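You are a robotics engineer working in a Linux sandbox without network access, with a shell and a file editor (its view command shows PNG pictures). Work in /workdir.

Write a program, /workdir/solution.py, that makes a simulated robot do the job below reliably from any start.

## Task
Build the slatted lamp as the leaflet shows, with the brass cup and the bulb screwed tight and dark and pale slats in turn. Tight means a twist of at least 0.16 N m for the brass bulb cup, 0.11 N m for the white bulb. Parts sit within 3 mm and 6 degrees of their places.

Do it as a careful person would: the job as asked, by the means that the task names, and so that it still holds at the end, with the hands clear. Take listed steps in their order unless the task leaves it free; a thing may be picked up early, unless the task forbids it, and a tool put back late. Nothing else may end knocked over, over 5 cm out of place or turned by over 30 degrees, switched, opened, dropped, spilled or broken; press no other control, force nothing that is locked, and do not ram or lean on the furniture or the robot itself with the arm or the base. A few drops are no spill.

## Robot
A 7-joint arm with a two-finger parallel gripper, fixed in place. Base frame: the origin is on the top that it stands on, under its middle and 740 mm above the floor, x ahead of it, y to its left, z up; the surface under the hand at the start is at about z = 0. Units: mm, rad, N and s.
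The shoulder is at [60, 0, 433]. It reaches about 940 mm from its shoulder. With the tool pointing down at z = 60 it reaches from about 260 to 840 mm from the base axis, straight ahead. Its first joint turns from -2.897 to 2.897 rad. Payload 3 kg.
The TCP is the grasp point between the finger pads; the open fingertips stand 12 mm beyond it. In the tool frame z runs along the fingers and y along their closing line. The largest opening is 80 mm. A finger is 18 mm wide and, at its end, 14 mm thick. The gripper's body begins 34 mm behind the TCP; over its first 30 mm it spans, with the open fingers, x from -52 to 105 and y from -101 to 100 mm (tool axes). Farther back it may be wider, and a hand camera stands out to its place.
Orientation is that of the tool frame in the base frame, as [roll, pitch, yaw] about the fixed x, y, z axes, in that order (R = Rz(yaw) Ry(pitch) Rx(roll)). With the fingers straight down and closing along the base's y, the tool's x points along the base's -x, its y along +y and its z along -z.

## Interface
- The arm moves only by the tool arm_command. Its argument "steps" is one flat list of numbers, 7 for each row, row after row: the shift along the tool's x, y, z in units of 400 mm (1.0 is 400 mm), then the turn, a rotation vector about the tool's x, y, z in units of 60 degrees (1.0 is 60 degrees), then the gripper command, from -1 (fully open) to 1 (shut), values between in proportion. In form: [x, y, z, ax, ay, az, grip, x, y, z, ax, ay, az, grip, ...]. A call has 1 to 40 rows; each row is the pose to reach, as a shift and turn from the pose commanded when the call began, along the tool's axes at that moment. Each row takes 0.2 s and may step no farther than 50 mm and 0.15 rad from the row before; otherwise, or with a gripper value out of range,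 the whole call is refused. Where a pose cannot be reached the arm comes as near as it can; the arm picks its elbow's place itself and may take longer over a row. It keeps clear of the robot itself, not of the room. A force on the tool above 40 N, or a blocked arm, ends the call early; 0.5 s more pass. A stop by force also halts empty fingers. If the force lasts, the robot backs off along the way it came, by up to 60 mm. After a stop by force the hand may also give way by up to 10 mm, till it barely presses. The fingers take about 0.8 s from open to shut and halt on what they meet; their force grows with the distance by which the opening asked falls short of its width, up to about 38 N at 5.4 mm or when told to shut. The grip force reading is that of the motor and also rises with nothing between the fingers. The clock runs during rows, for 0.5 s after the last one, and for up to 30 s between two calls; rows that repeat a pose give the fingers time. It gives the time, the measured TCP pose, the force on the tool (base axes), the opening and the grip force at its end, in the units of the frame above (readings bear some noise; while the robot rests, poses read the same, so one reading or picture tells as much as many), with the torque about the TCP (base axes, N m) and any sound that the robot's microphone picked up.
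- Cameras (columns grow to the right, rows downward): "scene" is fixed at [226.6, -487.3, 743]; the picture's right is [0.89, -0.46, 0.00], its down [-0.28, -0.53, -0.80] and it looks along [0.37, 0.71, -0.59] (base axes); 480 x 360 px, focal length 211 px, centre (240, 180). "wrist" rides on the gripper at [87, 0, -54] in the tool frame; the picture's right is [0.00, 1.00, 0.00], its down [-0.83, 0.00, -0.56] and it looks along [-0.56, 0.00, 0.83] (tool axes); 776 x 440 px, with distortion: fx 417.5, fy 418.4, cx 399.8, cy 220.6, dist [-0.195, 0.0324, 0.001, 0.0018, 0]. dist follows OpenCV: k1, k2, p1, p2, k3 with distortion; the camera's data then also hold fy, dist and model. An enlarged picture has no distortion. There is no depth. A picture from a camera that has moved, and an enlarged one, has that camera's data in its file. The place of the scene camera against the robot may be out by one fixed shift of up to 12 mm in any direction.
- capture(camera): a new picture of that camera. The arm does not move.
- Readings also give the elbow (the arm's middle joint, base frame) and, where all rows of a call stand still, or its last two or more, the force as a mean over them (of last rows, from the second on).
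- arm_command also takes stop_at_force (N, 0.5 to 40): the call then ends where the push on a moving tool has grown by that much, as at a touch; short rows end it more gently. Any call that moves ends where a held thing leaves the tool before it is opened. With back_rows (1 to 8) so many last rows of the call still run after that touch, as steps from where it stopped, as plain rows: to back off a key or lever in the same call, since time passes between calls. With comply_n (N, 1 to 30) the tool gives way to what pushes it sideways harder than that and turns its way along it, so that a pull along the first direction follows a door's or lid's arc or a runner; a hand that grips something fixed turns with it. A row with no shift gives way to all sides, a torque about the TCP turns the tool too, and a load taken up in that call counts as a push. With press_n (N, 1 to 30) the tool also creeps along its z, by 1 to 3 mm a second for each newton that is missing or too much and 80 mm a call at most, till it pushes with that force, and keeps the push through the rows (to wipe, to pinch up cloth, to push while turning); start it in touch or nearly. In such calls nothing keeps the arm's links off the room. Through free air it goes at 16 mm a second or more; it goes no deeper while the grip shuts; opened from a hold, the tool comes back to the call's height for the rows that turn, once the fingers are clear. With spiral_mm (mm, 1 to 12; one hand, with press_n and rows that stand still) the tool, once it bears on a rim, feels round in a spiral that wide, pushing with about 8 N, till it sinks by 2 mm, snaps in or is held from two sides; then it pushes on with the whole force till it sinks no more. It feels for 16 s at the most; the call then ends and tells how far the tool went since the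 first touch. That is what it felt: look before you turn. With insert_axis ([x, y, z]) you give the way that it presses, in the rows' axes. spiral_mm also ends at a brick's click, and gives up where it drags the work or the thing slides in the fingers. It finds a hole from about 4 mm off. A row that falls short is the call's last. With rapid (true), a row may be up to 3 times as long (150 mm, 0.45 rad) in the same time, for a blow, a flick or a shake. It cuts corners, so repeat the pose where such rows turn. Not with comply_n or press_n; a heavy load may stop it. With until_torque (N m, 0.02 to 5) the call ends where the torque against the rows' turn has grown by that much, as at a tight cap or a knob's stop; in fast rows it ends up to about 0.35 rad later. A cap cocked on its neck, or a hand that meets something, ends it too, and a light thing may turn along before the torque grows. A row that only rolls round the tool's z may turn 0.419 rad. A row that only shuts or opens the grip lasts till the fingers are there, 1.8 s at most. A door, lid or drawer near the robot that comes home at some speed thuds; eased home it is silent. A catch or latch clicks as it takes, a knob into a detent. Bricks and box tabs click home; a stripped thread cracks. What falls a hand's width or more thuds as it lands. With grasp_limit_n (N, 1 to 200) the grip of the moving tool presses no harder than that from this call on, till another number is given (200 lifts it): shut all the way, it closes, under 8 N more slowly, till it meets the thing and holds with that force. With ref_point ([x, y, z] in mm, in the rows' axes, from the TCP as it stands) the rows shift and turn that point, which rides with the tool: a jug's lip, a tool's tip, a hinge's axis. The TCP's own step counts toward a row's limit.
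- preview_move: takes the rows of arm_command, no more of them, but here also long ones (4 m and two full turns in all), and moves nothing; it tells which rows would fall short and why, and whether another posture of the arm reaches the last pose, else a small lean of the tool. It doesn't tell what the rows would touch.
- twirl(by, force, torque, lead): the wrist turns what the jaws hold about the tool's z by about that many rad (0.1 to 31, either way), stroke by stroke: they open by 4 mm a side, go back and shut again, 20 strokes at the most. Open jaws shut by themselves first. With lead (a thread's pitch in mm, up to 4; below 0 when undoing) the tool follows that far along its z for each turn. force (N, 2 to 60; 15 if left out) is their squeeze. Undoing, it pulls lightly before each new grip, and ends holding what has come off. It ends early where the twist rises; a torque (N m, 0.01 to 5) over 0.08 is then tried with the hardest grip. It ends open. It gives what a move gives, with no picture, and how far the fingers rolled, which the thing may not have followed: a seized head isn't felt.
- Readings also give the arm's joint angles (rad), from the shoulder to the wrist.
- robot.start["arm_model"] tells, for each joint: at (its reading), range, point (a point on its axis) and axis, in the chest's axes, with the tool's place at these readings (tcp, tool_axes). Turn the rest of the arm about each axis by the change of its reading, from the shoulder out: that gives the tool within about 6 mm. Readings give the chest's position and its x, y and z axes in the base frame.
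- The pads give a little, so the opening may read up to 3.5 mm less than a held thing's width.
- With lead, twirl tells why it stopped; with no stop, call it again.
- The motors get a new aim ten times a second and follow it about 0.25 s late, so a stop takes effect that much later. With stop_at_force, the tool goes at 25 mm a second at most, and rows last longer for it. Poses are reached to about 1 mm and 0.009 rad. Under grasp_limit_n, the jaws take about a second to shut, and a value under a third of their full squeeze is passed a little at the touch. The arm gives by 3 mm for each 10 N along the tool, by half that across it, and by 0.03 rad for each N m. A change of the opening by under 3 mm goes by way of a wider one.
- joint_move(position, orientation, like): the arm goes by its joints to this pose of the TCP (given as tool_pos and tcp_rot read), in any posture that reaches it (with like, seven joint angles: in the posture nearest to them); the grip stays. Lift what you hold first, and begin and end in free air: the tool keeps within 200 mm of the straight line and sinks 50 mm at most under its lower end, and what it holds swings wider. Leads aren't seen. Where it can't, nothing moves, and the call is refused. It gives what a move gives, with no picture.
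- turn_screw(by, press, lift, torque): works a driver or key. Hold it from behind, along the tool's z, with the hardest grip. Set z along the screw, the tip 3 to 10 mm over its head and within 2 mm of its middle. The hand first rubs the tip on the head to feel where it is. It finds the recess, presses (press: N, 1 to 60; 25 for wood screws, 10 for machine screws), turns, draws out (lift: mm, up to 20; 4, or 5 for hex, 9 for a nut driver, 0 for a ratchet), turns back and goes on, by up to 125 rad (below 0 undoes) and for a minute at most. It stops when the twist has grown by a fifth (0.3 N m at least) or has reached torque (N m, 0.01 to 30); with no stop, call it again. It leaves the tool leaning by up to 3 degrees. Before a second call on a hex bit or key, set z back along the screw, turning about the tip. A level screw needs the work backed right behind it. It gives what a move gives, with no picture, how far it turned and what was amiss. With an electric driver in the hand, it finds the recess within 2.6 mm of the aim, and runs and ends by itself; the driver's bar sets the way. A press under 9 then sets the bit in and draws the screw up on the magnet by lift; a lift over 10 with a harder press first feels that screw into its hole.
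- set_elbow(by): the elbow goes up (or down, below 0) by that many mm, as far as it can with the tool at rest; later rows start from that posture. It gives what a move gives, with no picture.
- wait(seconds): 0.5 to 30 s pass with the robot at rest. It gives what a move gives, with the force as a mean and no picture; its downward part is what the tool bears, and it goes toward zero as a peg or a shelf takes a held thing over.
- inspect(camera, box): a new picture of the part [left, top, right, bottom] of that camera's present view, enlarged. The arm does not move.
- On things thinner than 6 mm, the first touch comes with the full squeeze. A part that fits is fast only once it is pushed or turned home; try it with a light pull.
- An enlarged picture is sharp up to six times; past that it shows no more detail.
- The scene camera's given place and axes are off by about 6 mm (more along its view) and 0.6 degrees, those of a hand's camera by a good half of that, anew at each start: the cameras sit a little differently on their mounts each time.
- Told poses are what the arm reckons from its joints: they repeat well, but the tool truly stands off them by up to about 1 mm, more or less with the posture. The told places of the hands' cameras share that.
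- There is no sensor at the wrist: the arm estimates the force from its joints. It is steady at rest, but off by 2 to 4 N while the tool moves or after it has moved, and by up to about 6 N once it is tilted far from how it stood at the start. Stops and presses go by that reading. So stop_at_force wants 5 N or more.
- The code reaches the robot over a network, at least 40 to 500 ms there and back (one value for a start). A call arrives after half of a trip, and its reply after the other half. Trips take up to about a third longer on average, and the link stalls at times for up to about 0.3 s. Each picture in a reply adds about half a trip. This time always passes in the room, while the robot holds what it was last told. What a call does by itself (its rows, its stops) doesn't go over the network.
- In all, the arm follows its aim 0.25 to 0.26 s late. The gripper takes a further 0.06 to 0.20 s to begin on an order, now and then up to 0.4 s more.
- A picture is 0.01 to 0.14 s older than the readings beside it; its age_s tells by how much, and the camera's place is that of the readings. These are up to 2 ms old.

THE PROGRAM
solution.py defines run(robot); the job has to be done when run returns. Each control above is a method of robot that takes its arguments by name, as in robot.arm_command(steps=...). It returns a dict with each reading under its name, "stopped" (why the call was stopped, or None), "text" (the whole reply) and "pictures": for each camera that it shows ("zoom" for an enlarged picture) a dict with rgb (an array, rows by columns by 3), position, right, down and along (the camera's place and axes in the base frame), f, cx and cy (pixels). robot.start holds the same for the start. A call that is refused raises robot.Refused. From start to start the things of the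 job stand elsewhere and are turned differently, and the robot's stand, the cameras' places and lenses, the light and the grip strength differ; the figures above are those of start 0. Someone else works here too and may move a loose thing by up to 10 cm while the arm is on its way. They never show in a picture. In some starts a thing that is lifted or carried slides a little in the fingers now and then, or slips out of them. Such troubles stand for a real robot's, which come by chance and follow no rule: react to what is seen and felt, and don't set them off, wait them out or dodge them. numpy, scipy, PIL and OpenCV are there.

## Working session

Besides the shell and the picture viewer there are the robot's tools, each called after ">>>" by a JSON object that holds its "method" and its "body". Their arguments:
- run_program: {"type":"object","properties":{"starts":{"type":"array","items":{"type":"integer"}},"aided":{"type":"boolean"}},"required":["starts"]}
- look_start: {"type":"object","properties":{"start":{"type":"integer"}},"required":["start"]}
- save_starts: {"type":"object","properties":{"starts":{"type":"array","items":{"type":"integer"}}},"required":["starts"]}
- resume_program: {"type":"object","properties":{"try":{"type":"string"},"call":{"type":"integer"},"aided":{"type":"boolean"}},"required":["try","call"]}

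Start 0 reads:
clock: 0.0
tool_pos: [479.4, 288.9, 297.1]
tcp_rot: [3.141, 0.0, -3.14]
wrist_force: [0.0, 0.0, 0.0]
ft_torque: [0.0, 0.0, 0.0]
width: 80.0
grip_force: 0.0
joint angles: [0.576, 0.082, 0.028, 2.347, -0.003, 0.71, 0.604]
elbow: [149.9, 61.0, 740.8]
chest position: [0.1, 0.0, 433.0]
chest axes: [[1.0, 0.0002, 0.0], [-0.0002, 1.0, 0.0], [0.0, 0.0, 1.0]]
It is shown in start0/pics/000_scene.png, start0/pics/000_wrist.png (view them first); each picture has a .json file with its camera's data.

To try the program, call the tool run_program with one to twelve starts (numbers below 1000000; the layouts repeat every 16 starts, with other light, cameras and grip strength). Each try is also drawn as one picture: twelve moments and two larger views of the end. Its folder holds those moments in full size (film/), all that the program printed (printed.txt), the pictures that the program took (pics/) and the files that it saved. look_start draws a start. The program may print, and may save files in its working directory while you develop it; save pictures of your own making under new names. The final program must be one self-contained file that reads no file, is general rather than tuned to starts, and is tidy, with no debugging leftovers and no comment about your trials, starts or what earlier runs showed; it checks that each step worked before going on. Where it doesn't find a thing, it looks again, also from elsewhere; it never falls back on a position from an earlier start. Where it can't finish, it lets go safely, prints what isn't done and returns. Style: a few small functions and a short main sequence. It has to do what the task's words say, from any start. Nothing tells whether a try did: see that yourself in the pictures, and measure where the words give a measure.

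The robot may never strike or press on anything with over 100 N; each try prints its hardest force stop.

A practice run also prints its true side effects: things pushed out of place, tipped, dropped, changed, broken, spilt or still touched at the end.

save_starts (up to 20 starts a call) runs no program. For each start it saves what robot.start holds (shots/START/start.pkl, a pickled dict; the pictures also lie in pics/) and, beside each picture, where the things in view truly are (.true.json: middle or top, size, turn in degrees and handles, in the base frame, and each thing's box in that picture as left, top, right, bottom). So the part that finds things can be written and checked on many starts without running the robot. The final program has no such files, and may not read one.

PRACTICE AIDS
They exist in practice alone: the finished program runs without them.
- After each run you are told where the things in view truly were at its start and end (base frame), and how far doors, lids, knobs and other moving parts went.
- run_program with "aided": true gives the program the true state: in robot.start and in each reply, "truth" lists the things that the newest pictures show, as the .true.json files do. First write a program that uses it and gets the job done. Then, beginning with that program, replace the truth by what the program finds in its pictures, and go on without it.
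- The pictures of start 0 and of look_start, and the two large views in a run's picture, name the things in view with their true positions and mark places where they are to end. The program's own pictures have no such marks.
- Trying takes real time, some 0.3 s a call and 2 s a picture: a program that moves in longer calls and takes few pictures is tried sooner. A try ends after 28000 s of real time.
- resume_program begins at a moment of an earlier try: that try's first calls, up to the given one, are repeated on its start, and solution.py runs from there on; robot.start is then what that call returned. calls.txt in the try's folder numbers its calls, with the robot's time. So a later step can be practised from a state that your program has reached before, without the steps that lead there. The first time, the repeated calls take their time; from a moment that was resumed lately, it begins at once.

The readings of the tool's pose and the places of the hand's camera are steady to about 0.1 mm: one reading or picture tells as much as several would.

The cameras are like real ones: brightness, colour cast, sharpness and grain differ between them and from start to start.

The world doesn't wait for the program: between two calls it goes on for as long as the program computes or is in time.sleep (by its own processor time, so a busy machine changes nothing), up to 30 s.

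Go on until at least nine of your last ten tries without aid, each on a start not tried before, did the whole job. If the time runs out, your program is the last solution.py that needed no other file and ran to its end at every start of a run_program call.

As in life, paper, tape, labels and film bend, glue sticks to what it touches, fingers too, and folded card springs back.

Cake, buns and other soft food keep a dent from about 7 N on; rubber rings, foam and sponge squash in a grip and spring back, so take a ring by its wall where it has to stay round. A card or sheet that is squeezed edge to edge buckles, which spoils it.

```bash
cd /workdir; ls -laR . | head -50; cat start0/pics/*.json; nproc; python3 -c "import cv2, numpy, scipy; print(cv2.__version__, numpy.__version__, scipy.__version__)"
```

```text
.:
total 16
drwxr-xr-x  4 agent agent 4096 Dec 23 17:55 .
drwxr-xr-x 22 root  root  4096 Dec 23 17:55 ..
drwxr-xr-x  2 agent agent 4096 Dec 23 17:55 pics
drwxr-xr-x  3 agent agent 4096 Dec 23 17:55 start0

./pics:
total 8
drwxr-xr-x 2 agent agent 4096 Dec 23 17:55 .
drwxr-xr-x 4 agent agent 4096 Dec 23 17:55 ..

./start0:
total 12
drwxr-xr-x 3 agent agent 4096 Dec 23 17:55 .
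drwxr-xr-x 4 agent agent 4096 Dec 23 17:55 ..
drwxr-xr-x 2 agent agent 4096 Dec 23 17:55 pics

./start0/pics:
total 700
drwxr-xr-x 2 agent agent   4096 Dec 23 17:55 .
drwxr-xr-x 3 agent agent   4096 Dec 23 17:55 ..
-rw-r--r-- 1 agent agent    195 Jan  1  1970 000_scene.json
-rw-r--r-- 1 agent agent 241135 Jan  1  1970 000_scene.png
-rw-r--r-- 1 agent agent    268 Jan  1  1970 000_wrist.json
-rw-r--r-- 1 agent agent 455815 Jan  1  1970 000_wrist.png
{"position": [226.6, -487.3, 743.0], "right": [0.8856, -0.4645, 0.0], "down": [-0.2764, -0.5269, -0.8037], "along": [0.3733, 0.7117, -0.595], "f": 210.7, "cx": 240.0, "cy": 180.0, "age_s": 0.115}{"position": [393.4, 288.7, 350.9], "right": [-0.0019, 1.0, 0.0013], "down": [0.8267, 0.0009, 0.5626], "along": [0.5626, 0.0021, -0.8267], "f": 417.5, "cx": 399.8, "cy": 220.6, "fy": 418.4, "dist": [-0.195, 0.0324, 0.001, 0.0018, 0], "model": "radial", "age_s": 0.102}2
4.12.0 2.3.5 1.16.1
```

View /workdir/start0/pics/000_scene.png

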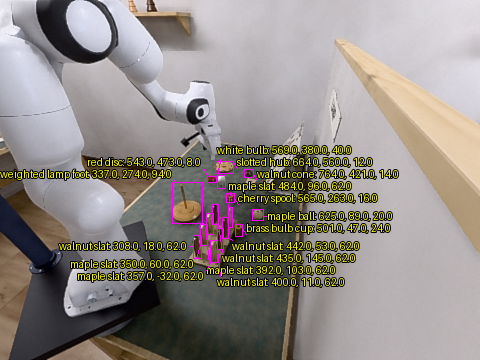

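View /workdir/start0/pics/000_wrist.png

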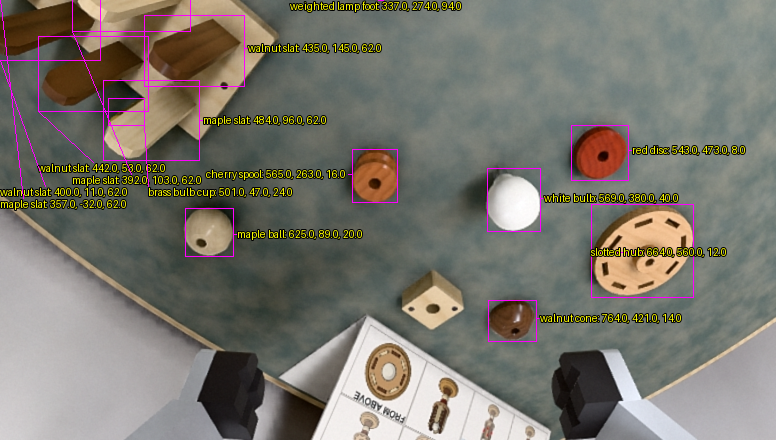

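>>> {"method": "save_starts", "body": {"starts": [0,1,2,3,4,5,6,7,8,9,10,11,12,13,14,15]}}

```text
shots/0: start.pkl, pics/000_scene.true.json, pics/000_wrist.true.json
shots/1: start.pkl, pics/000_scene.true.json, pics/000_wrist.true.json
shots/2: start.pkl, pics/000_scene.true.json, pics/000_wrist.true.json
shots/3: start.pkl, pics/000_scene.true.json, pics/000_wrist.true.json
shots/4: start.pkl, pics/000_scene.true.json, pics/000_wrist.true.json
shots/5: start.pkl, pics/000_scene.true.json, pics/000_wrist.true.json
shots/6: start.pkl, pics/000_scene.true.json, pics/000_wrist.true.json
shots/7: start.pkl, pics/000_scene.true.json, pics/000_wrist.true.json
shots/8: start.pkl, pics/000_scene.true.json, pics/000_wrist.true.json
shots/9: start.pkl, pics/000_scene.true.json, pics/000_wrist.true.json
shots/10: start.pkl, pics/000_scene.true.json, pics/000_wrist.true.json
shots/11: start.pkl, pics/000_scene.true.json, pics/000_wrist.true.json
shots/12: start.pkl, pics/000_scene.true.json, pics/000_wrist.true.json
shots/13: start.pkl, pics/000_scene.true.json, pics/000_wrist.true.json
shots/14: start.pkl, pics/000_scene.true.json, pics/000_wrist.true.json
shots/15: start.pkl, pics/000_scene.true.json, pics/000_wrist.true.json
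```

>>> {"method": "look_start", "body": {"start": 1}}

```text
clock: 0.0
tool_pos: [98.8, 442.1, 300.1]
tcp_rot: [3.141, 0.0, 3.142]
wrist_force: [0.0, 0.0, 0.0]
ft_torque: [0.0, 0.0, 0.0]
width: 80.0
grip_force: 0.0
joint angles: [1.243, -0.099, 0.243, 2.564, 0.038, 0.674, 1.456]
elbow: [57.1, 52.0, 755.0]
chest position: [0.1, 0.1, 433.0]
chest axes: [[1.0, -0.0002, 0.0], [0.0002, 1.0, 0.0], [0.0, 0.0, 1.0]]
pictures: runs/002_start1/pics/000_scene.png, runs/002_start1/pics/000_wrist.png
```

```bash
cd /workdir; ls -R shots/0 runs; cat shots/0/pics/000_scene.true.json; echo; cat shots/0/pics/000_wrist.true.json; python3 -c "
import pickle
d=pickle.load(open('shots/0/start.pkl','rb'))
for k,v in d.items():
    if k=='pictures':
        for c,p in v.items(): print(c,{a:(b if a!='rgb' else b.shape) for a,b in p.items()})
    else: print(k,repr(v))
"
```

```text
runs:
002_start1

runs/002_start1:
pics

runs/002_start1/pics:
000_scene.json
000_scene.png
000_wrist.json
000_wrist.png

shots/0:
pics
start.pkl

shots/0/pics:
000_scene.json
000_scene.png
000_scene.true.json
000_wrist.json
000_wrist.png
000_wrist.true.json
{"time_s": 0.0, "things": [{"name": "weighted lamp foot", "centre": [337.0, 274.0, 94.0], "size": [140.0, 140.0, 188.0], "yaw": 102.0, "tilt": 0, "foot_top_z": [0.0, 188.0], "box": [172, 182, 202, 223]}, {"name": "walnut cone", "centre": [764.0, 421.0, 14.0], "size": [56.0, 53.0, 27.0], "yaw": -52.0, "tilt": 0, "foot_top_z": [0.0, 27.0], "box": [244, 169, 253, 177]}, {"name": "maple ball", "centre": [625.0, 89.0, 20.0], "size": [49.0, 47.0, 40.0], "yaw": -80.0, "tilt": 0, "foot_top_z": [0.0, 40.0], "box": [252, 209, 263, 220]}, {"name": "red disc", "centre": [543.0, 473.0, 8.0], "size": [50.0, 48.0, 16.0], "yaw": -15.0, "tilt": 0, "foot_top_z": [0.0, 16.0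], "box": [207, 176, 216, 182]}, {"name": "cherry spool", "centre": [565.0, 263.0, 16.0], "size": [40.0, 38.0, 32.0], "yaw": -47.0, "tilt": 0, "foot_top_z": [0.0, 32.0], "box": [226, 193, 234, 202]}, {"name": "slotted hub", "centre": [664.0, 560.0, 12.0], "size": [120.0, 120.0, 24.0], "yaw": 67.0, "tilt": 0, "foot_top_z": [0.0, 24.0], "box": [215, 161, 233, 173]}, {"name": "walnut slat", "centre": [435.0, 145.0, 62.0], "size": [30.0, 8.0, 115.0], "yaw": -135.0, "tilt": 0, "foot_top_z": [5.0, 120.0], "box": [212, 204, 218, 224]}, {"name": "maple slat", "centre": [350.0, 60.0, 62.0], "size": [30.0, 8.0, 115.0], "yaw": -135.0, "tilt": 0, "foot_top_z": [5.0, 120.0], "box": [200, 224, 207, 245]}, {"name": "walnut slat", "centre": [442.0, 53.0, 62.0], "size": [30.0, 8.0, 115.0], "yaw": -135.0, "tilt": 0, "foot_top_z": [5.0, 120.0], "box": [222, 217, 228, 238]}, {"name": "maple slat", "centre": [392.0, 103.0, 62.0], "size": [30.0, 8.0, 115.0], "yaw": -135.0, "tilt": 0, "foot_top_z": [5.0, 120.0], "box": [206, 213, 213, 234]}, {"name": "walnut slat", "centre": [308.0, 18.0, 62.0], "size": [30.0, 8.0, 115.0], "yaw": -135.0, "tilt": 0, "foot_top_z": [5.0, 120.0], "box": [193, 235, 201, 258]}, {"name": "maple slat", "centre": [484.0, 96.0, 62.0], "size": [30.0, 8.0, 115.0], "yaw": -135.0, "tilt": 0, "foot_top_z": [5.0, 120.0], "box": [228, 207, 232, 227]}, {"name": "walnut slat", "centre": [400.0, 11.0, 62.0], "size": [30.0, 8.0, 115.0], "yaw": -135.0, "tilt": 0, "foot_top_z": [5.0, 120.0], "box": [217, 228, 223, 249]}, {"name": "maple slat", "centre": [357.0, -32.0, 62.0], "size": [30.0, 8.0, 115.0], "yaw": -135.0, "tilt": 0, "foot_top_z": [5.0, 120.0], "box": [210, 240, 217, 262]}, {"name": "brass bulb cup", "centre": [501.0, 47.0, 24.0], "size": [30.0, 29.0, 47.0], "yaw": 69.0,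 "tilt": 0, "foot_top_z": [0.0, 47.0], "box": [235, 224, 242, 236]}, {"name": "white bulb", "centre": [569.0, 380.0, 40.0], "size": [45.0, 43.0, 80.0], "yaw": -139.0, "tilt": 0, "foot_top_z": [0.0, 80.0], "box": [217, 175, 225, 188]}]}
{"time_s": 0.0, "things": [{"name": "weighted lamp foot", "centre": [337.0, 274.0, 94.0], "size": [140.0, 140.0, 188.0], "yaw": 102.0, "tilt": 0, "foot_top_z": [0.0, 188.0], "box": [290, -67, 476, -8]}, {"name": "walnut cone", "centre": [764.0, 421.0, 14.0], "size": [56.0, 53.0, 27.0], "yaw": -52.0, "tilt": 0, "foot_top_z": [0.0, 27.0], "box": [488, 300, 536, 341]}, {"name": "maple ball", "centre": [625.0, 89.0, 20.0], "size": [49.0, 47.0, 40.0], "yaw": -80.0, "tilt": 0, "foot_top_z": [0.0, 40.0], "box": [185, 208, 233, 256]}, {"name": "red disc", "centre": [543.0, 473.0, 8.0], "size": [50.0, 48.0, 16.0], "yaw": -15.0, "tilt": 0, "foot_top_z": [0.0, 16.0], "box": [571, 125, 628, 180]}, {"name": "cherry spool", "centre": [565.0, 263.0, 16.0], "size": [40.0, 38.0, 32.0], "yaw": -47.0, "tilt": 0, "foot_top_z": [0.0, 32.0], "box": [352, 149, 397, 202]}, {"name": "slotted hub", "centre": [664.0, 560.0, 12.0], "size": [120.0, 120.0, 24.0], "yaw": 67.0, "tilt": 0, "foot_top_z": [0.0, 24.0], "box": [591, 204, 693, 297]}, {"name": "walnut slat", "centre": [435.0, 145.0, 62.0], "size": [30.0, 8.0, 115.0], "yaw": -135.0, "tilt": 0, "foot_top_z": [5.0, 120.0], "box": [144, 15, 244, 86]}, {"name": "maple slat", "centre": [350.0, 60.0, 62.0], "size": [30.0, 8.0, 115.0], "yaw": -135.0, "tilt": 0, "foot_top_z": [5.0, 120.0]}, {"name": "walnut slat", "centre": [442.0, 53.0, 62.0], "size": [30.0, 8.0, 115.0], "yaw": -135.0, "tilt": 0, "foot_top_z": [5.0, 120.0], "box": [38, 36, 148, 111]}, {"name": "maple slat", "centre": [392.0, 103.0, 62.0], "size": [30.0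, 8.0, 115.0], "yaw": -135.0, "tilt": 0, "foot_top_z": [5.0, 120.0], "box": [72, -37, 190, 31]}, {"name": "walnut slat", "centre": [308.0, 18.0, 62.0], "size": [30.0, 8.0, 115.0], "yaw": -135.0, "tilt": 0, "foot_top_z": [5.0, 120.0]}, {"name": "maple slat", "centre": [484.0, 96.0, 62.0], "size": [30.0, 8.0, 115.0], "yaw": -135.0, "tilt": 0, "foot_top_z": [5.0, 120.0], "box": [103, 80, 199, 160]}, {"name": "walnut slat", "centre": [400.0, 11.0, 62.0], "size": [30.0, 8.0, 115.0], "yaw": -135.0, "tilt": 0, "foot_top_z": [5.0, 120.0], "box": [-10, -6, 100, 60]}, {"name": "maple slat", "centre": [357.0, -32.0, 62.0], "size": [30.0, 8.0, 115.0], "yaw": -135.0, "tilt": 0, "foot_top_z": [5.0, 120.0], "box": [-2, -19, 49, -1]}, {"name": "brass bulb cup", "centre": [501.0, 47.0, 24.0], "size": [30.0, 29.0, 47.0], "yaw": 69.0, "tilt": 0, "foot_top_z": [0.0, 47.0], "box": [108, 98, 144, 125]}, {"name": "white bulb", "centre": [569.0, 380.0, 40.0], "size": [45.0, 43.0, 80.0], "yaw": -139.0, "tilt": 0, "foot_top_z": [0.0, 80.0], "box": [487, 168, 540, 231]}]}stopped None
text 'clock: 0.0\ntool_pos: [479.4, 288.9, 297.1]\ntcp_rot: [3.141, 0.0, -3.14]\nwrist_force: [0.0, 0.0, 0.0]\nft_torque: [0.0, 0.0, 0.0]\nwidth: 80.0\ngrip_force: 0.0\njoint angles: [0.576, 0.082, 0.028, 2.347, -0.003, 0.71, 0.604]\nelbow: [149.9, 61.0, 740.8]\nchest position: [0.1, 0.0, 433.0]\nchest axes: [[1.0, 0.0002, 0.0], [-0.0002, 1.0, 0.0], [0.0, 0.0, 1.0]]'
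clock 0.0
tool_pos [479.4, 288.9, 297.1]
tcp_rot [3.141, 0.0, -3.14]
wrist_force [0.0, 0.0, 0.0]
ft_torque [0.0, 0.0, 0.0]
width 80.0
grip_force 0.0
joint angles [0.576, 0.082, 0.028, 2.347, -0.003, 0.71, 0.604]
elbow [149.9, 61.0, 740.8]
chest position [0.1, 0.0, 433.0]
chest axes [[1.0, 0.0002, 0.0], [-0.0002, 1.0, 0.0], [0.0, 0.0, 1.0]]
scene {'position': array([ 226.6, -487.3,  743. ]), 'right': array([ 0.8856, -0.4645,  0.    ]), 'down': array([-0.2764, -0.5269, -0.8037]), 'along': array([ 0.3733,  0.7117, -0.595 ]), 'f': 210.7, 'cx': 240.0, 'cy': 180.0, 'age_s': 0.115, 'rgb': (360, 480, 3)}
wrist {'position': array([393.4, 288.7, 350.9]), 'right': array([-0.0019,  1.    ,  0.0013]), 'down': array([0.8267, 0.0009, 0.5626]), 'along': array([ 0.5626,  0.0021, -0.8267]), 'f': 417.5, 'cx': 399.8, 'cy': 220.6, 'fy': 418.4, 'dist': array([-0.195 ,  0.0324,  0.001 ,  0.0018,  0.    ]), 'model': 'radial', 'age_s': 0.102, 'rgb': (440, 776, 3)}
arm_model {'at': [0.57561, 0.08238, 0.02723, 2.34799, -0.00367, 0.71122, 0.60406], 'range': [[-2.86234, 2.86234], [-1.72788, 1.72788], [-2.86234, 2.86234], [0.10472, 3.03687], [-2.86234, 2.86234], [-0.57596, 3.12414], [-3.64774, 2.07694]], 'point': [[60.0, 0.0, 0.0], [60.0, 0.0, 0.0], [81.8, 14.2, 315.0], [149.5, 60.8, 308.2], [407.2, 238.7, 71.1], [407.2, 238.7, 71.1], [479.6, 288.8, -35.9]], 'axis': [[0.0, 0.0, 1.0], [-0.5443, 0.8389, 0.0], [0.069, 0.0448, 0.9966], [-0.5668, 0.8239, 0.0022], [0.5368, 0.3714, -0.7576], [-0.5691, 0.8223, -0.0002], [0.0001, -0.0001, -1.0]], 'slides': [False, False, False, False, False, False, False], 'tcp': [479.6, 288.8, -135.9], 'tool_axes': [[-1.0, -0.0013, -0.0001], [-0.0013, 1.0, -0.0001], [0.0001, -0.0001, -1.0]]}
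```

View /workdir/runs/002_start1/pics/000_scene.png

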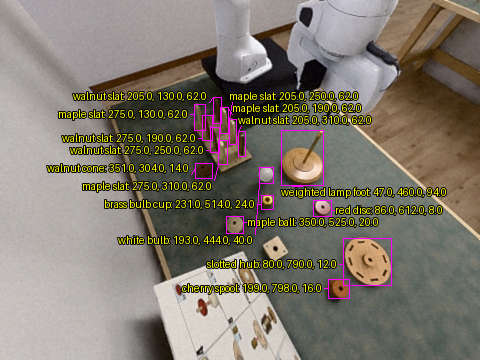

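View /workdir/runs/002_start1/pics/000_wrist.png

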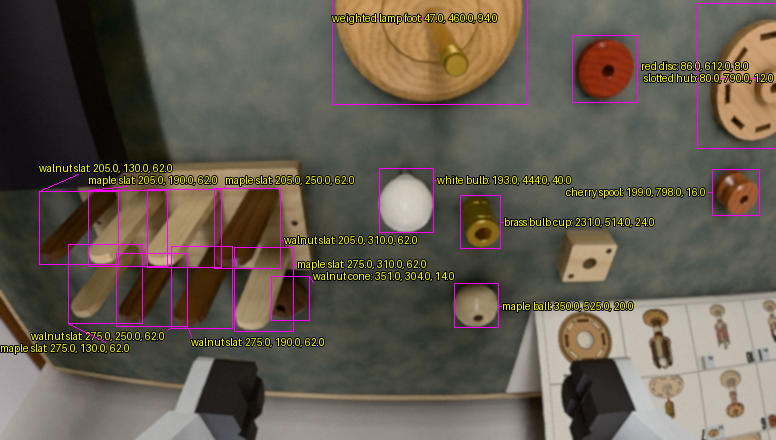

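```bash
cd /workdir; mkdir -p dev; cat > dev/sheet.py <<'E'
import sys, cv2, numpy as np
def sheet(files, out, cols, scale=1.0, labels=None):
    ims=[cv2.imread(f) if isinstance(f,str) else f for f in files]
    ims=[cv2.resize(i,None,fx=scale,fy=scale,interpolation=cv2.INTER_AREA if scale<1 else cv2.INTER_CUBIC) for i in ims]
    h=max(i.shape[0] for i in ims); w=max(i.shape[1] for i in ims)
    rows=(len(ims)+cols-1)//cols
    S=np.zeros((rows*h,cols*w,3),np.uint8)
    for k,i in enumerate(ims):
        r,c=divmod(k,cols); S[r*h:r*h+i.shape[0],c*w:c*w+i.shape[1]]=i
        cv2.putText(S,str(labels[k]) if labels else str(k),(c*w+4,r*h+16),0,0.55,(0,255,255),1,cv2.LINE_AA)
    cv2.imwrite(out,S)
if __name__=='__main__':
    sheet(sys.argv[4:],sys.argv[1],int(sys.argv[2]),float(sys.argv[3]),[f.split('/')[-1][:-4] for f in sys.argv[4:]])
E
python3 -c "
import sys; sys.path.insert(0,'dev')
from sheet import sheet
sheet([f'shots/{i}/pics/000_scene.png' for i in range(16)],'dev/s.png',4)
sheet([f'shots/{i}/pics/000_wrist.png' for i in range(16)],'dev/w.png',4,0.63)
"
python3 -c "
import json,pickle
for i in range(16):
    d=pickle.load(open(f'shots/{i}/start.pkl','rb'))
    print(i,d['tool_pos'],d['tcp_rot'],d['pictures']['scene']['position'],d['pictures']['scene']['f'],d['pictures']['wrist']['f'],d['pictures']['wrist']['rgb'].shape)
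    T={}
    for c in ['scene','wrist']:
        for t in json.load(open(f'shots/{i}/pics/000_{c}.true.json'))['things']:
            T[(t['name'],tuple(t['centre']))]=t
    print('   ',' | '.join(f\"{t['name']} {[int(x) for x in t['centre'][:2]]} {[int(x) for x in t['size']]}\" for t in T.values() if 'slat' not in t['name']))
"
```

```text
0 [479.4, 288.9, 297.1] [3.141, 0.0, -3.14] [ 226.6 -487.3  743. ] 210.7 417.5 (440, 776, 3)
    weighted lamp foot [337, 274] [140, 140, 188] | walnut cone [764, 421] [56, 53, 27] | maple ball [625, 89] [49, 47, 40] | red disc [543, 473] [50, 48, 16] | cherry spool [565, 263] [40, 38, 32] | slotted hub [664, 560] [120, 120, 24] | brass bulb cup [501, 47] [30, 29, 47] | white bulb [569, 380] [45, 43, 80]
1 [98.8, 442.1, 300.1] [3.141, 0.0, 3.142] [396.  643.1 577.7] 187.3 417.5 (440, 776, 3)
    weighted lamp foot [47, 460] [140, 140, 188] | walnut cone [351, 304] [56, 53, 27] | maple ball [350, 525] [49, 47, 40] | red disc [86, 612] [50, 48, 16] | cherry spool [199, 798] [40, 38, 32] | slotted hub [80, 790] [120, 120, 24] | brass bulb cup [231, 514] [30, 29, 47] | white bulb [193, 444] [45, 43, 80]
2 [443.1, -197.0, 297.9] [-3.141, -0.002, 3.14] [ 228.1 -494.7  578.6] 222.5 417.5 (440, 776, 3)
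    weighted lamp foot [419, -84] [140, 140, 188] | walnut cone [537, -430] [56, 53, 27] | maple ball [524, -221] [49, 47, 40] | red disc [559, -144] [50, 48, 16] | cherry spool [453, -387] [40, 38, 32] | slotted hub [729, -149] [120, 120, 24] | brass bulb cup [610, -252] [30, 29, 47] | white bulb [411, -247] [45, 43, 80]
3 [359.3, 316.4, 351.9] [-3.141, 0.0, -3.142] [  62.4 -638.9  587.2] 209.1 417.5 (440, 776, 3)
    weighted lamp foot [335, 246] [140, 140, 188] | walnut cone [469, 113] [56, 53, 27] | maple ball [460, 408] [49, 47, 40] | red disc [250, 115] [50, 48, 16] | cherry spool [505, 307] [40, 38, 32] | slotted hub [676, 428] [120, 120, 24] | brass bulb cup [525, 209] [30, 29, 47] | white bulb [395, 1] [45, 43, 80]
4 [152.6, 497.1, 303.8] [-3.142, 0.0, 3.142] [399.7 639.6 739.1] 223.9 417.5 (440, 776, 3)
    weighted lamp foot [442, 333] [140, 140, 188] | walnut cone [183, 283] [56, 53, 27] | maple ball [242, 144] [49, 47, 40] | red disc [347, 486] [50, 48, 16] | cherry spool [392, 142] [40, 38, 32] | slotted hub [80, 390] [120, 120, 24] | brass bulb cup [216, 433] [30, 29, 47] | white bulb [438, 524] [45, 43, 80]
5 [349.2, -306.2, 263.3] [3.141, 0.0, -3.14] [ 226.2 -647.   737.1] 233.4 417.5 (440, 776, 3)
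    weighted lamp foot [421, -233] [140, 140, 188] | walnut cone [560, -230] [56, 53, 27] | maple ball [615, -122] [49, 47, 40] | red disc [285, -207] [50, 48, 16] | cherry spool [691, -181] [40, 38, 32] | slotted hub [827, -351] [120, 120, 24] | brass bulb cup [314, -390] [30, 29, 47] | white bulb [551, -328] [45, 43, 80]
6 [245.9, 451.2, 318.3] [-3.141, 0.0, -3.142] [  63.  -639.9  746.9] 202.3 417.5 (440, 776, 3)
    weighted lamp foot [375, 367] [140, 140, 188] | walnut cone [563, 65] [56, 53, 27] | maple ball [563, 305] [49, 47, 40] | red disc [467, 524] [50, 48, 16] | cherry spool [634, 273] [40, 38, 32] | slotted hub [712, 431] [120, 120, 24] | brass bulb cup [641, 90] [30, 29, 47] | white bulb [560, 582] [45, 43, 80]
7 [393.1, -183.8, 310.1] [-3.142, 0.0, 3.14] [  51.1 -637.8  740.6] 181.1 417.5 (440, 776, 3)
    weighted lamp foot [498, -275] [140, 140, 188] | walnut cone [304, -444] [56, 53, 27] | maple ball [522, -500] [49, 47, 40] | red disc [522, -147] [50, 48, 16] | cherry spool [356, -228] [40, 38, 32] | slotted hub [757, -180] [120, 120, 24] | brass bulb cup [331, -98] [30, 29, 47] | white bulb [612, -147] [45, 43, 80]
8 [346.9, -270.8, 298.6] [3.141, 0.0, 3.14] [396.2 637.  742. ] 206.2 417.5 (440, 776, 3)
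    weighted lamp foot [353, -85] [140, 140, 188] | walnut cone [674, 43] [56, 53, 27] | maple ball [545, -238] [49, 47, 40] | red disc [711, -176] [50, 48, 16] | cherry spool [763, -285] [40, 38, 32] | slotted hub [852, -23] [120, 120, 24] | brass bulb cup [835, -200] [30, 29, 47] | white bulb [531, -120] [45, 43, 80]
9 [122.2, 536.4, 309.6] [-3.14, -0.002, 3.138] [397.4 499.9 736. ] 195.1 417.5 (440, 776, 3)
    weighted lamp foot [492, 471] [140, 140, 188] | walnut cone [388, 65] [56, 53, 27] | maple ball [119, 287] [49, 47, 40] | red disc [497, 124] [50, 48, 16] | cherry spool [158, 66] [40, 38, 32] | slotted hub [-7, 283] [120, 120, 24] | brass bulb cup [346, 191] [30, 29, 47] | white bulb [376, 318] [45, 43, 80]
10 [-28.5, 409.3, 333.1] [3.142, 0.0, 3.142] [391.8 498.8 737.9] 230.2 417.5 (440, 776, 3)
    weighted lamp foot [45, 369] [140, 140, 188] | walnut cone [117, 696] [56, 53, 27] | maple ball [325, 422] [49, 47, 40] | red disc [223, 405] [50, 48, 16] | cherry spool [187, 475] [40, 38, 32] | slotted hub [156, 818] [120, 120, 24] | brass bulb cup [400, 412] [30, 29, 47] | white bulb [69, 550] [45, 43, 80]
11 [433.2, 266.7, 251.6] [-3.142, 0.0, 3.141] [ 409.  -639.6  742.2] 182.1 417.5 (440, 776, 3)
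    weighted lamp foot [499, 216] [140, 140, 188] | walnut cone [681, 64] [56, 53, 27] | maple ball [577, 398] [49, 47, 40] | red disc [355, 105] [50, 48, 16] | cherry spool [560, 37] [40, 38, 32] | slotted hub [739, 254] [120, 120, 24] | brass bulb cup [838, 198] [30, 29, 47] | white bulb [668, -64] [45, 43, 80]
12 [381.4, 300.2, 275.0] [-3.142, 0.002, -3.14] [ 219.9 -485.4  583.4] 211.1 417.5 (440, 776, 3)
    weighted lamp foot [571, 189] [140, 140, 188] | walnut cone [367, 141] [56, 53, 27] | maple ball [439, 255] [49, 47, 40] | red disc [526, 334] [50, 48, 16] | cherry spool [301, 338] [40, 38, 32] | slotted hub [234, 84] [120, 120, 24] | brass bulb cup [632, 65] [30, 29, 47] | white bulb [426, 359] [45, 43, 80]
13 [252.9, -365.6, 258.4] [-3.14, 0.0, 3.141] [403.2 487.4 581.4] 187.7 417.5 (440, 776, 3)
    weighted lamp foot [369, -313] [140, 140, 188] | walnut cone [564, -261] [56, 53, 27] | maple ball [680, -263] [49, 47, 40] | red disc [375, -183] [50, 48, 16] | cherry spool [478, -34] [40, 38, 32] | slotted hub [622, -27] [120, 120, 24] | brass bulb cup [503, -127] [30, 29, 47] | white bulb [521, -425] [45, 43, 80]
14 [461.0, -151.1, 293.0] [-3.141, 0.0, 3.14] [ 223.9 -496.8  736.5] 204.2 417.5 (440, 776, 3)
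    weighted lamp foot [437, -128] [140, 140, 188] | walnut cone [379, -318] [56, 53, 27] | maple ball [697, -308] [49, 47, 40] | red disc [502, -373] [50, 48, 16] | cherry spool [626, -144] [40, 38, 32] | slotted hub [812, -155] [120, 120, 24] | brass bulb cup [246, -170] [30, 29, 47] | white bulb [347, -399] [45, 43, 80]
15 [420.6, -210.4, 263.8] [3.142, 0.0, -3.141] [ 399.4 -492.2  737.6] 246.7 417.5 (440, 776, 3)
    weighted lamp foot [420, -254] [140, 140, 188] | walnut cone [562, -291] [56, 53, 27] | maple ball [345, -61] [49, 47, 40] | red disc [826, -323] [50, 48, 16] | cherry spool [563, -394] [40, 38, 32] | slotted hub [848, -183] [120, 120, 24] | brass bulb cup [663, -208] [30, 29, 47] | white bulb [613, -28] [45, 43, 80]
```

View /workdir/dev/s.png

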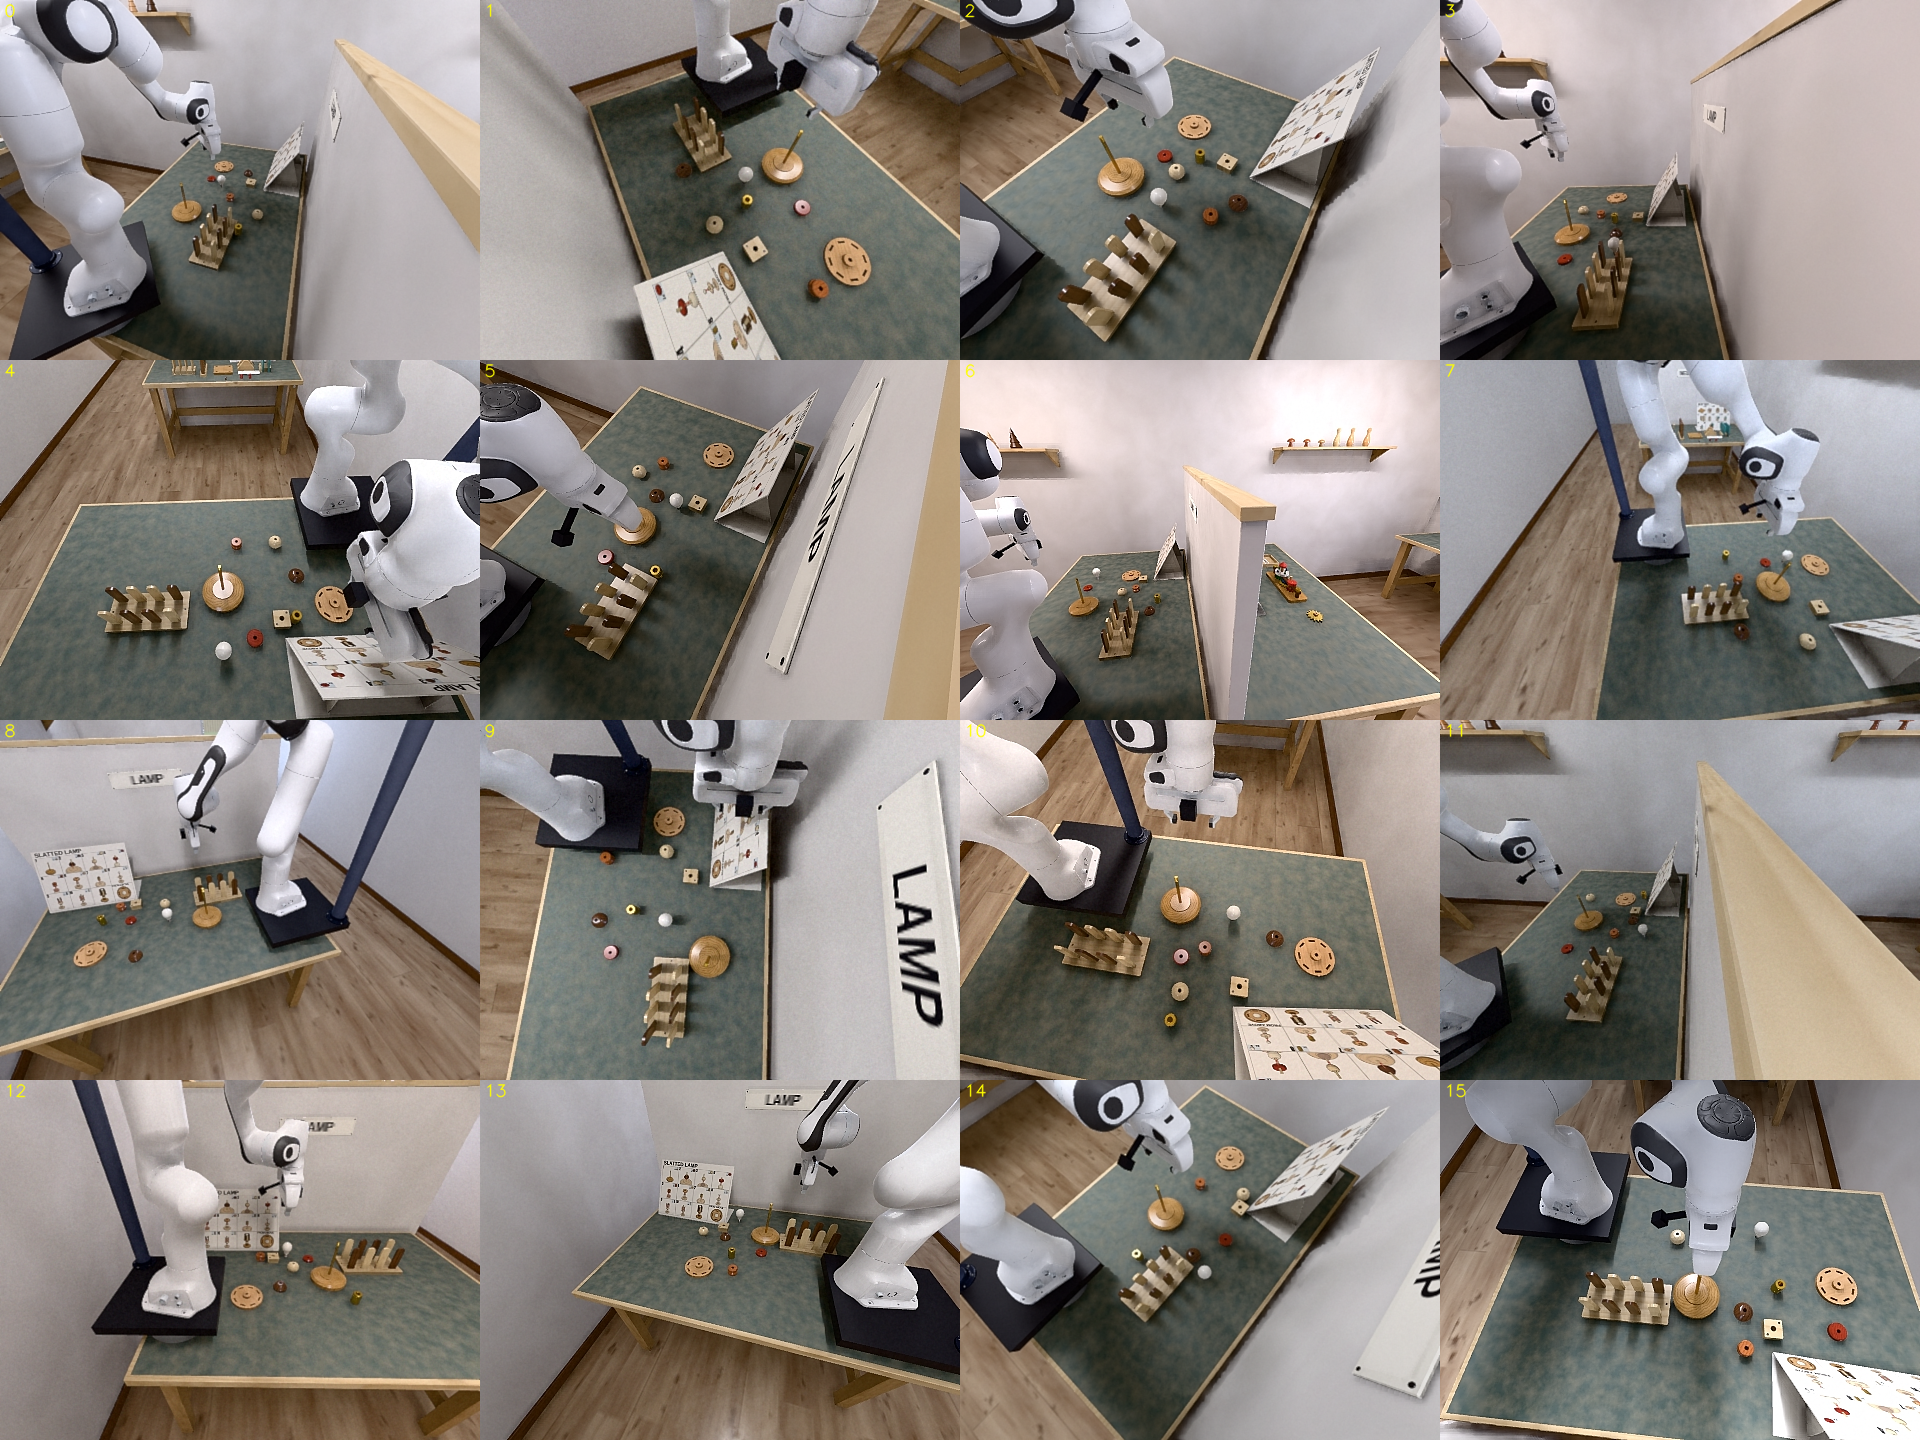

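View /workdir/dev/w.png

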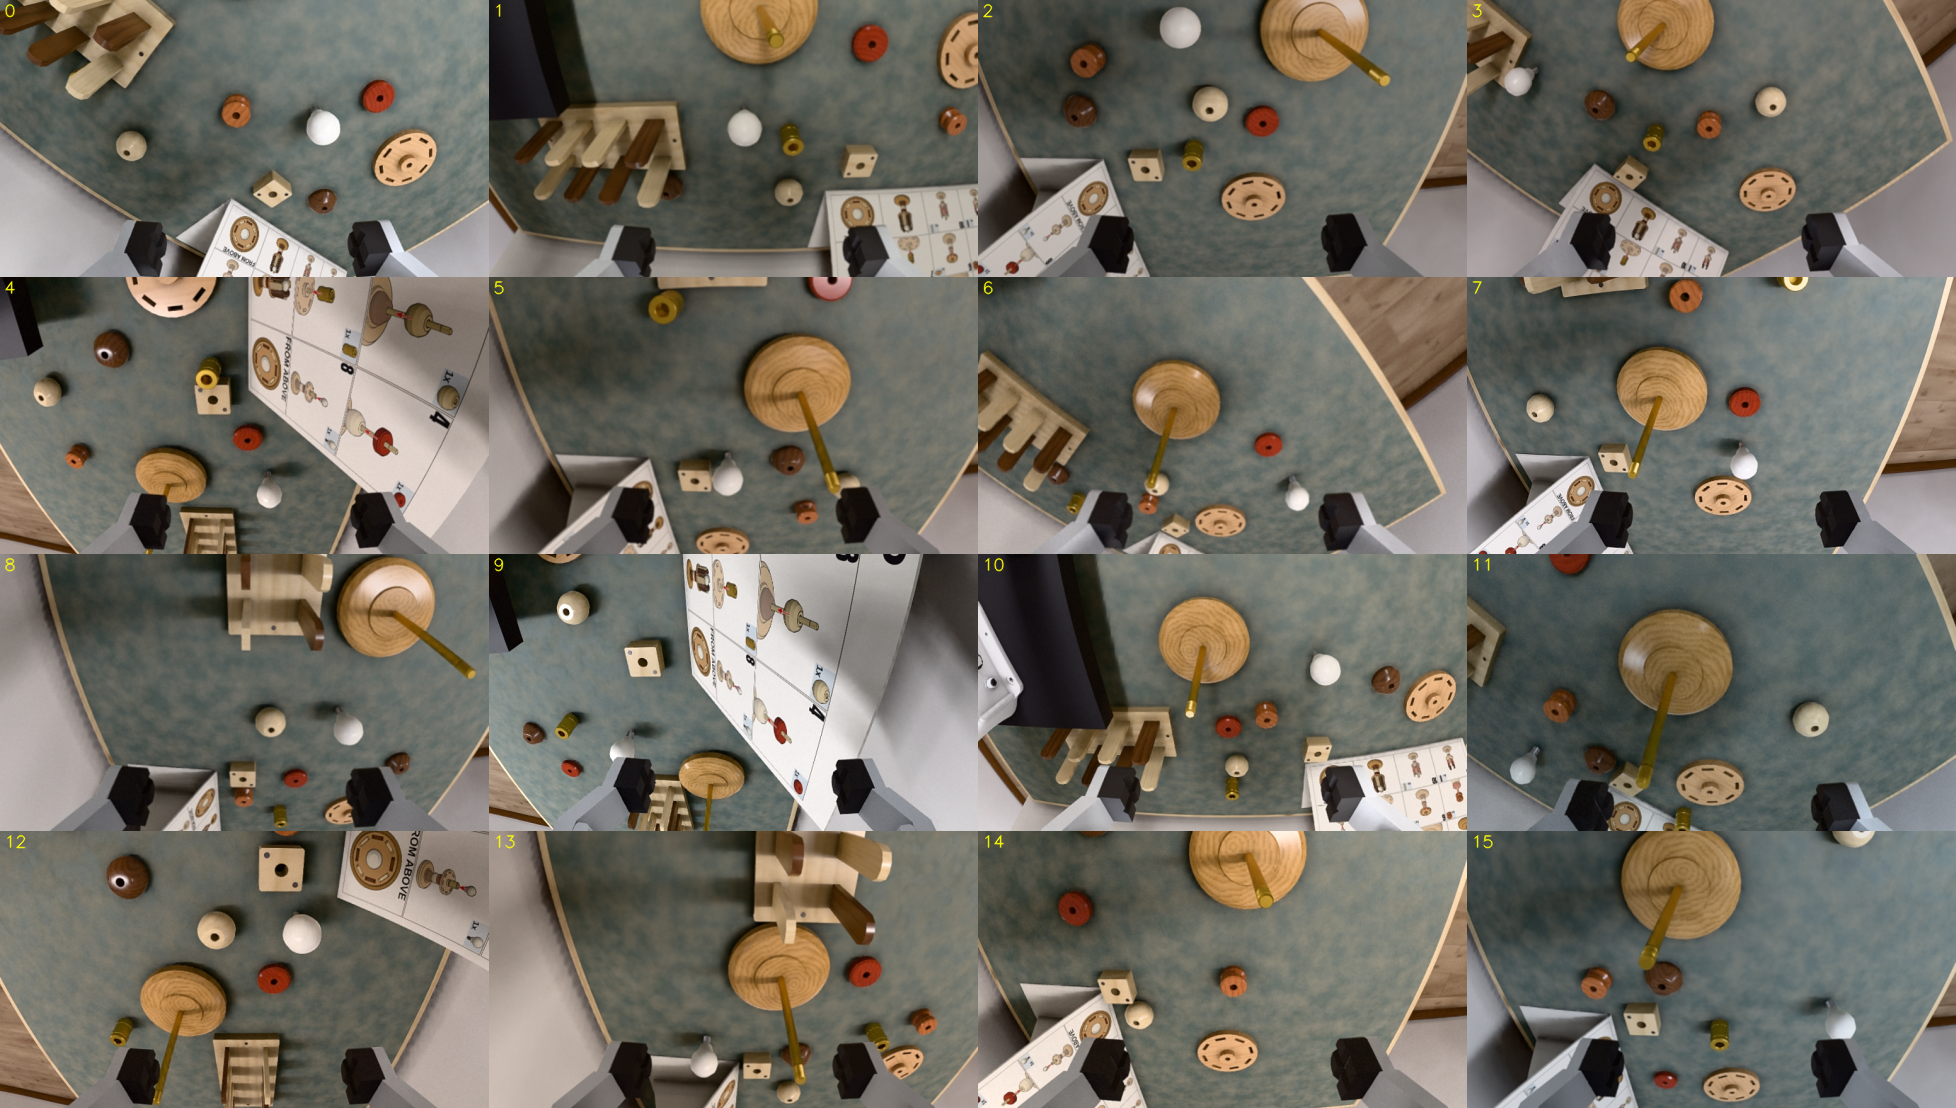

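```bash
cd /workdir; cat > solution.py <<'E'
import numpy as np
def run(robot):
    r=robot.inspect(camera='scene', box=[20,110,150,205])
    print(r['text']); print({k:(v if k!='rgb' else v.shape) for k,v in r['pictures']['zoom'].items()})
    print(r.keys())
    r=robot.inspect(camera='scene', box=[30,120,90,165])
    r=robot.inspect(camera='scene', box=[80,115,140,160])
    r=robot.inspect(camera='scene', box=[35,150,95,195])
    r=robot.inspect(camera='scene', box=[80,145,140,190])
    r=robot.inspect(camera='wrist', box=[200,0,700,440])
    print(r['text']); print({k:(v if k!='rgb' else v.shape) for k,v in r['pictures']['zoom'].items()})
    r=robot.arm_command(steps=[0,0,-0.05,0,0,0,-1])
    print(r['text']); print(r.keys(), r['pictures'].keys())
    import inspect
    print([m for m in dir(robot) if not m.startswith('_')])
    r=robot.preview_move(steps=[0,0,-0.05,0,0,0,-1, -1.5,0,0,0,0,0,-1])
    print(r)
E
```

```text
(no output)
```

>>> {"method": "run_program", "body": {"starts": [8], "aided": true}}

```text
start 8: the program ran to its end; ended at 3 s after 8 calls; force stops 0; side effects: none; picture: runs/003_start8/film.png
truly, at the start (base frame, mm): weighted lamp foot middle [353.0, -85.0, 94.0], turned 34.0 degrees; walnut cone middle [674.0, 43.0, 14.0], turned 164.0 degrees; maple ball middle [545.0, -238.0, 20.0], turned -108.0 degrees; red disc middle [711.0, -176.0, 8.0], turned 34.0 degrees; cherry spool middle [763.0, -285.0, 16.0], turned -39.0 degrees; slotted hub middle [852.0, -23.0, 12.0], turned -80.0 degrees; walnut slat middle [360.0, -205.0, 62.0], turned 180.0 degrees; maple slat middle [240.0, -205.0, 62.0], turned 180.0 degrees; walnut slat middle [300.0, -275.0, 62.0], turned 180.0 degrees; maple slat middle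 [300.0, -205.0, 62.0], turned 180.0 degrees; walnut slat middle [180.0, -205.0, 62.0], turned 180.0 degrees; maple slat middle [360.0, -275.0, 62.0], turned 180.0 degrees; walnut slat middle [240.0, -275.0, 62.0], turned 180.0 degrees; maple slat middle [180.0, -275.0, 62.0], turned 180.0 degrees; brass bulb cup middle [835.0, -200.0, 24.0], turned 133.0 degrees; white bulb middle [531.0, -120.0, 40.0], turned 101.0 degrees
truly, at the end (base frame, mm): weighted lamp foot middle [353.0, -85.0, 94.0], turned 34.0 degrees; walnut cone middle [674.0, 43.0, 14.0], turned 164.0 degrees; maple ball middle [545.0, -238.0, 20.0], turned -108.0 degrees; red disc middle [711.0, -176.0, 8.0], turned 34.0 degrees; cherry spool middle [763.0, -285.0, 16.0], turned -39.0 degrees; slotted hub middle [852.0, -23.0, 12.0], turned -80.0 degrees; walnut slat middle [360.0, -205.0, 62.0], turned 180.0 degrees; maple slat middle [240.0, -205.0, 62.0], turned 180.0 degrees; walnut slat middle [300.0, -275.0, 62.0], turned 180.0 degrees; maple slat middle [300.0, -205.0, 62.0], turned 180.0 degrees; walnut slat middle [180.0, -205.0, 62.0], turned 180.0 degrees; maple slat middle [360.0, -275.0, 62.0], turned 180.0 degrees; walnut slat middle [240.0, -275.0, 62.0], turned 180.0 degrees; maple slat middle [180.0, -275.0, 62.0], turned 180.0 degrees; brass bulb cup middle [835.0, -200.0, 24.0], turned 133.0 degrees; white bulb middle [531.0, -120.0, 40.0], turned 101.0 degrees
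2 (row 2: the arm is stretched; short by 134.0 mm and 0.0 rad; no clear posture reaches the last pose from here)', 'would fall short': 'row 2 (row 2: the arm is stretched; short by 134.0 mm and 0.0 rad; no clear posture reaches the last pose from here)', 'truth': [{'name': 'weighted lamp foot', 'centre': [353.0, -85.0, 94.0], 'size': [140.0, 140.0, 188.0], 'yaw': 34.0, 'tilt': 0, 'foot_top_z': [0.0, 188.0]}, {'name': 'walnut cone', 'centre': [674.0, 43.0, 14.0], 'size': [56.0, 53.0, 27.0], 'yaw': 164.0, 'tilt': 0, 'foot_top_z': [0.0, 27.0]}, {'name': 'maple ball', 'centre': [545.0, -238.0, 20.0], 'size': [49.0, 47.0, 40.0], 'yaw': -108.0, 'tilt': 0, 'foot_top_z': [0.0, 40.0]}, {'name': 'red disc', 'centre': [711.0, -176.0, 8.0], 'size': [50.0, 48.0, 16.0], 'yaw': 34.0, 'tilt': 0, 'foot_top_z': [0.0, 16.0]}, {'name': 'cherry spool', 'centre': [763.0, -285.0, 16.0], 'size': [40.0, 38.0, 32.0], 'yaw': -39.0, 'tilt': 0, 'foot_top_z': [0.0, 32.0]}, {'name': 'slotted hub', 'centre': [852.0, -23.0, 12.0], 'size': [120.0, 120.0, 24.0], 'yaw': -80.0, 'tilt': 0, 'foot_top_z': [0.0, 24.0]}, {'name': 'walnut slat', 'centre': [360.0, -205.0, 62.0], 'size': [30.0, 8.0, 115.0], 'yaw': 180.0, 'tilt': 0, 'foot_top_z': [5.0, 120.0]}, {'name': 'maple slat', 'centre': [240.0, -205.0, 62.0], 'size': [30.0, 8.0, 115.0], 'yaw': 180.0, 'tilt': 0, 'foot_top_z': [5.0, 120.0]}, {'name': 'walnut slat', 'centre': [300.0, -275.0, 62.0], 'size': [30.0, 8.0, 115.0], 'yaw': 180.0, 'tilt': 0, 'foot_top_z': [5.0, 120.0]}, {'name': 'maple slat', 'centre': [300.0, -205.0, 62.0], 'size': [30.0, 8.0, 115.0], 'yaw': 180.0, 'tilt': 0, 'foot_top_z': [5.0, 120.0]}, {'name': 'walnut slat', 'centre': [180.0, -205.0, 62.0], 'size': [30.0, 8.0, 115.0], 'yaw': 180.0, 'tilt': 0, 'foot_top_z': [5.0, 120.0]}, {'name': 'maple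 slat', 'centre': [360.0, -275.0, 62.0], 'size': [30.0, 8.0, 115.0], 'yaw': 180.0, 'tilt': 0, 'foot_top_z': [5.0, 120.0]}, {'name': 'walnut slat', 'centre': [240.0, -275.0, 62.0], 'size': [30.0, 8.0, 115.0], 'yaw': 180.0, 'tilt': 0, 'foot_top_z': [5.0, 120.0]}, {'name': 'maple slat', 'centre': [180.0, -275.0, 62.0], 'size': [30.0, 8.0, 115.0], 'yaw': 180.0, 'tilt': 0, 'foot_top_z': [5.0, 120.0]}, {'name': 'brass bulb cup', 'centre': [835.0, -200.0, 24.0], 'size': [30.0, 29.0, 47.0], 'yaw': 133.0, 'tilt': 0, 'foot_top_z': [0.0, 47.0]}, {'name': 'white bulb', 'centre': [531.0, -120.0, 40.0], 'size': [45.0, 43.0, 80.0], 'yaw': 101.0, 'tilt': 0, 'foot_top_z': [0.0, 80.0]}], 'pictures': {}}
```

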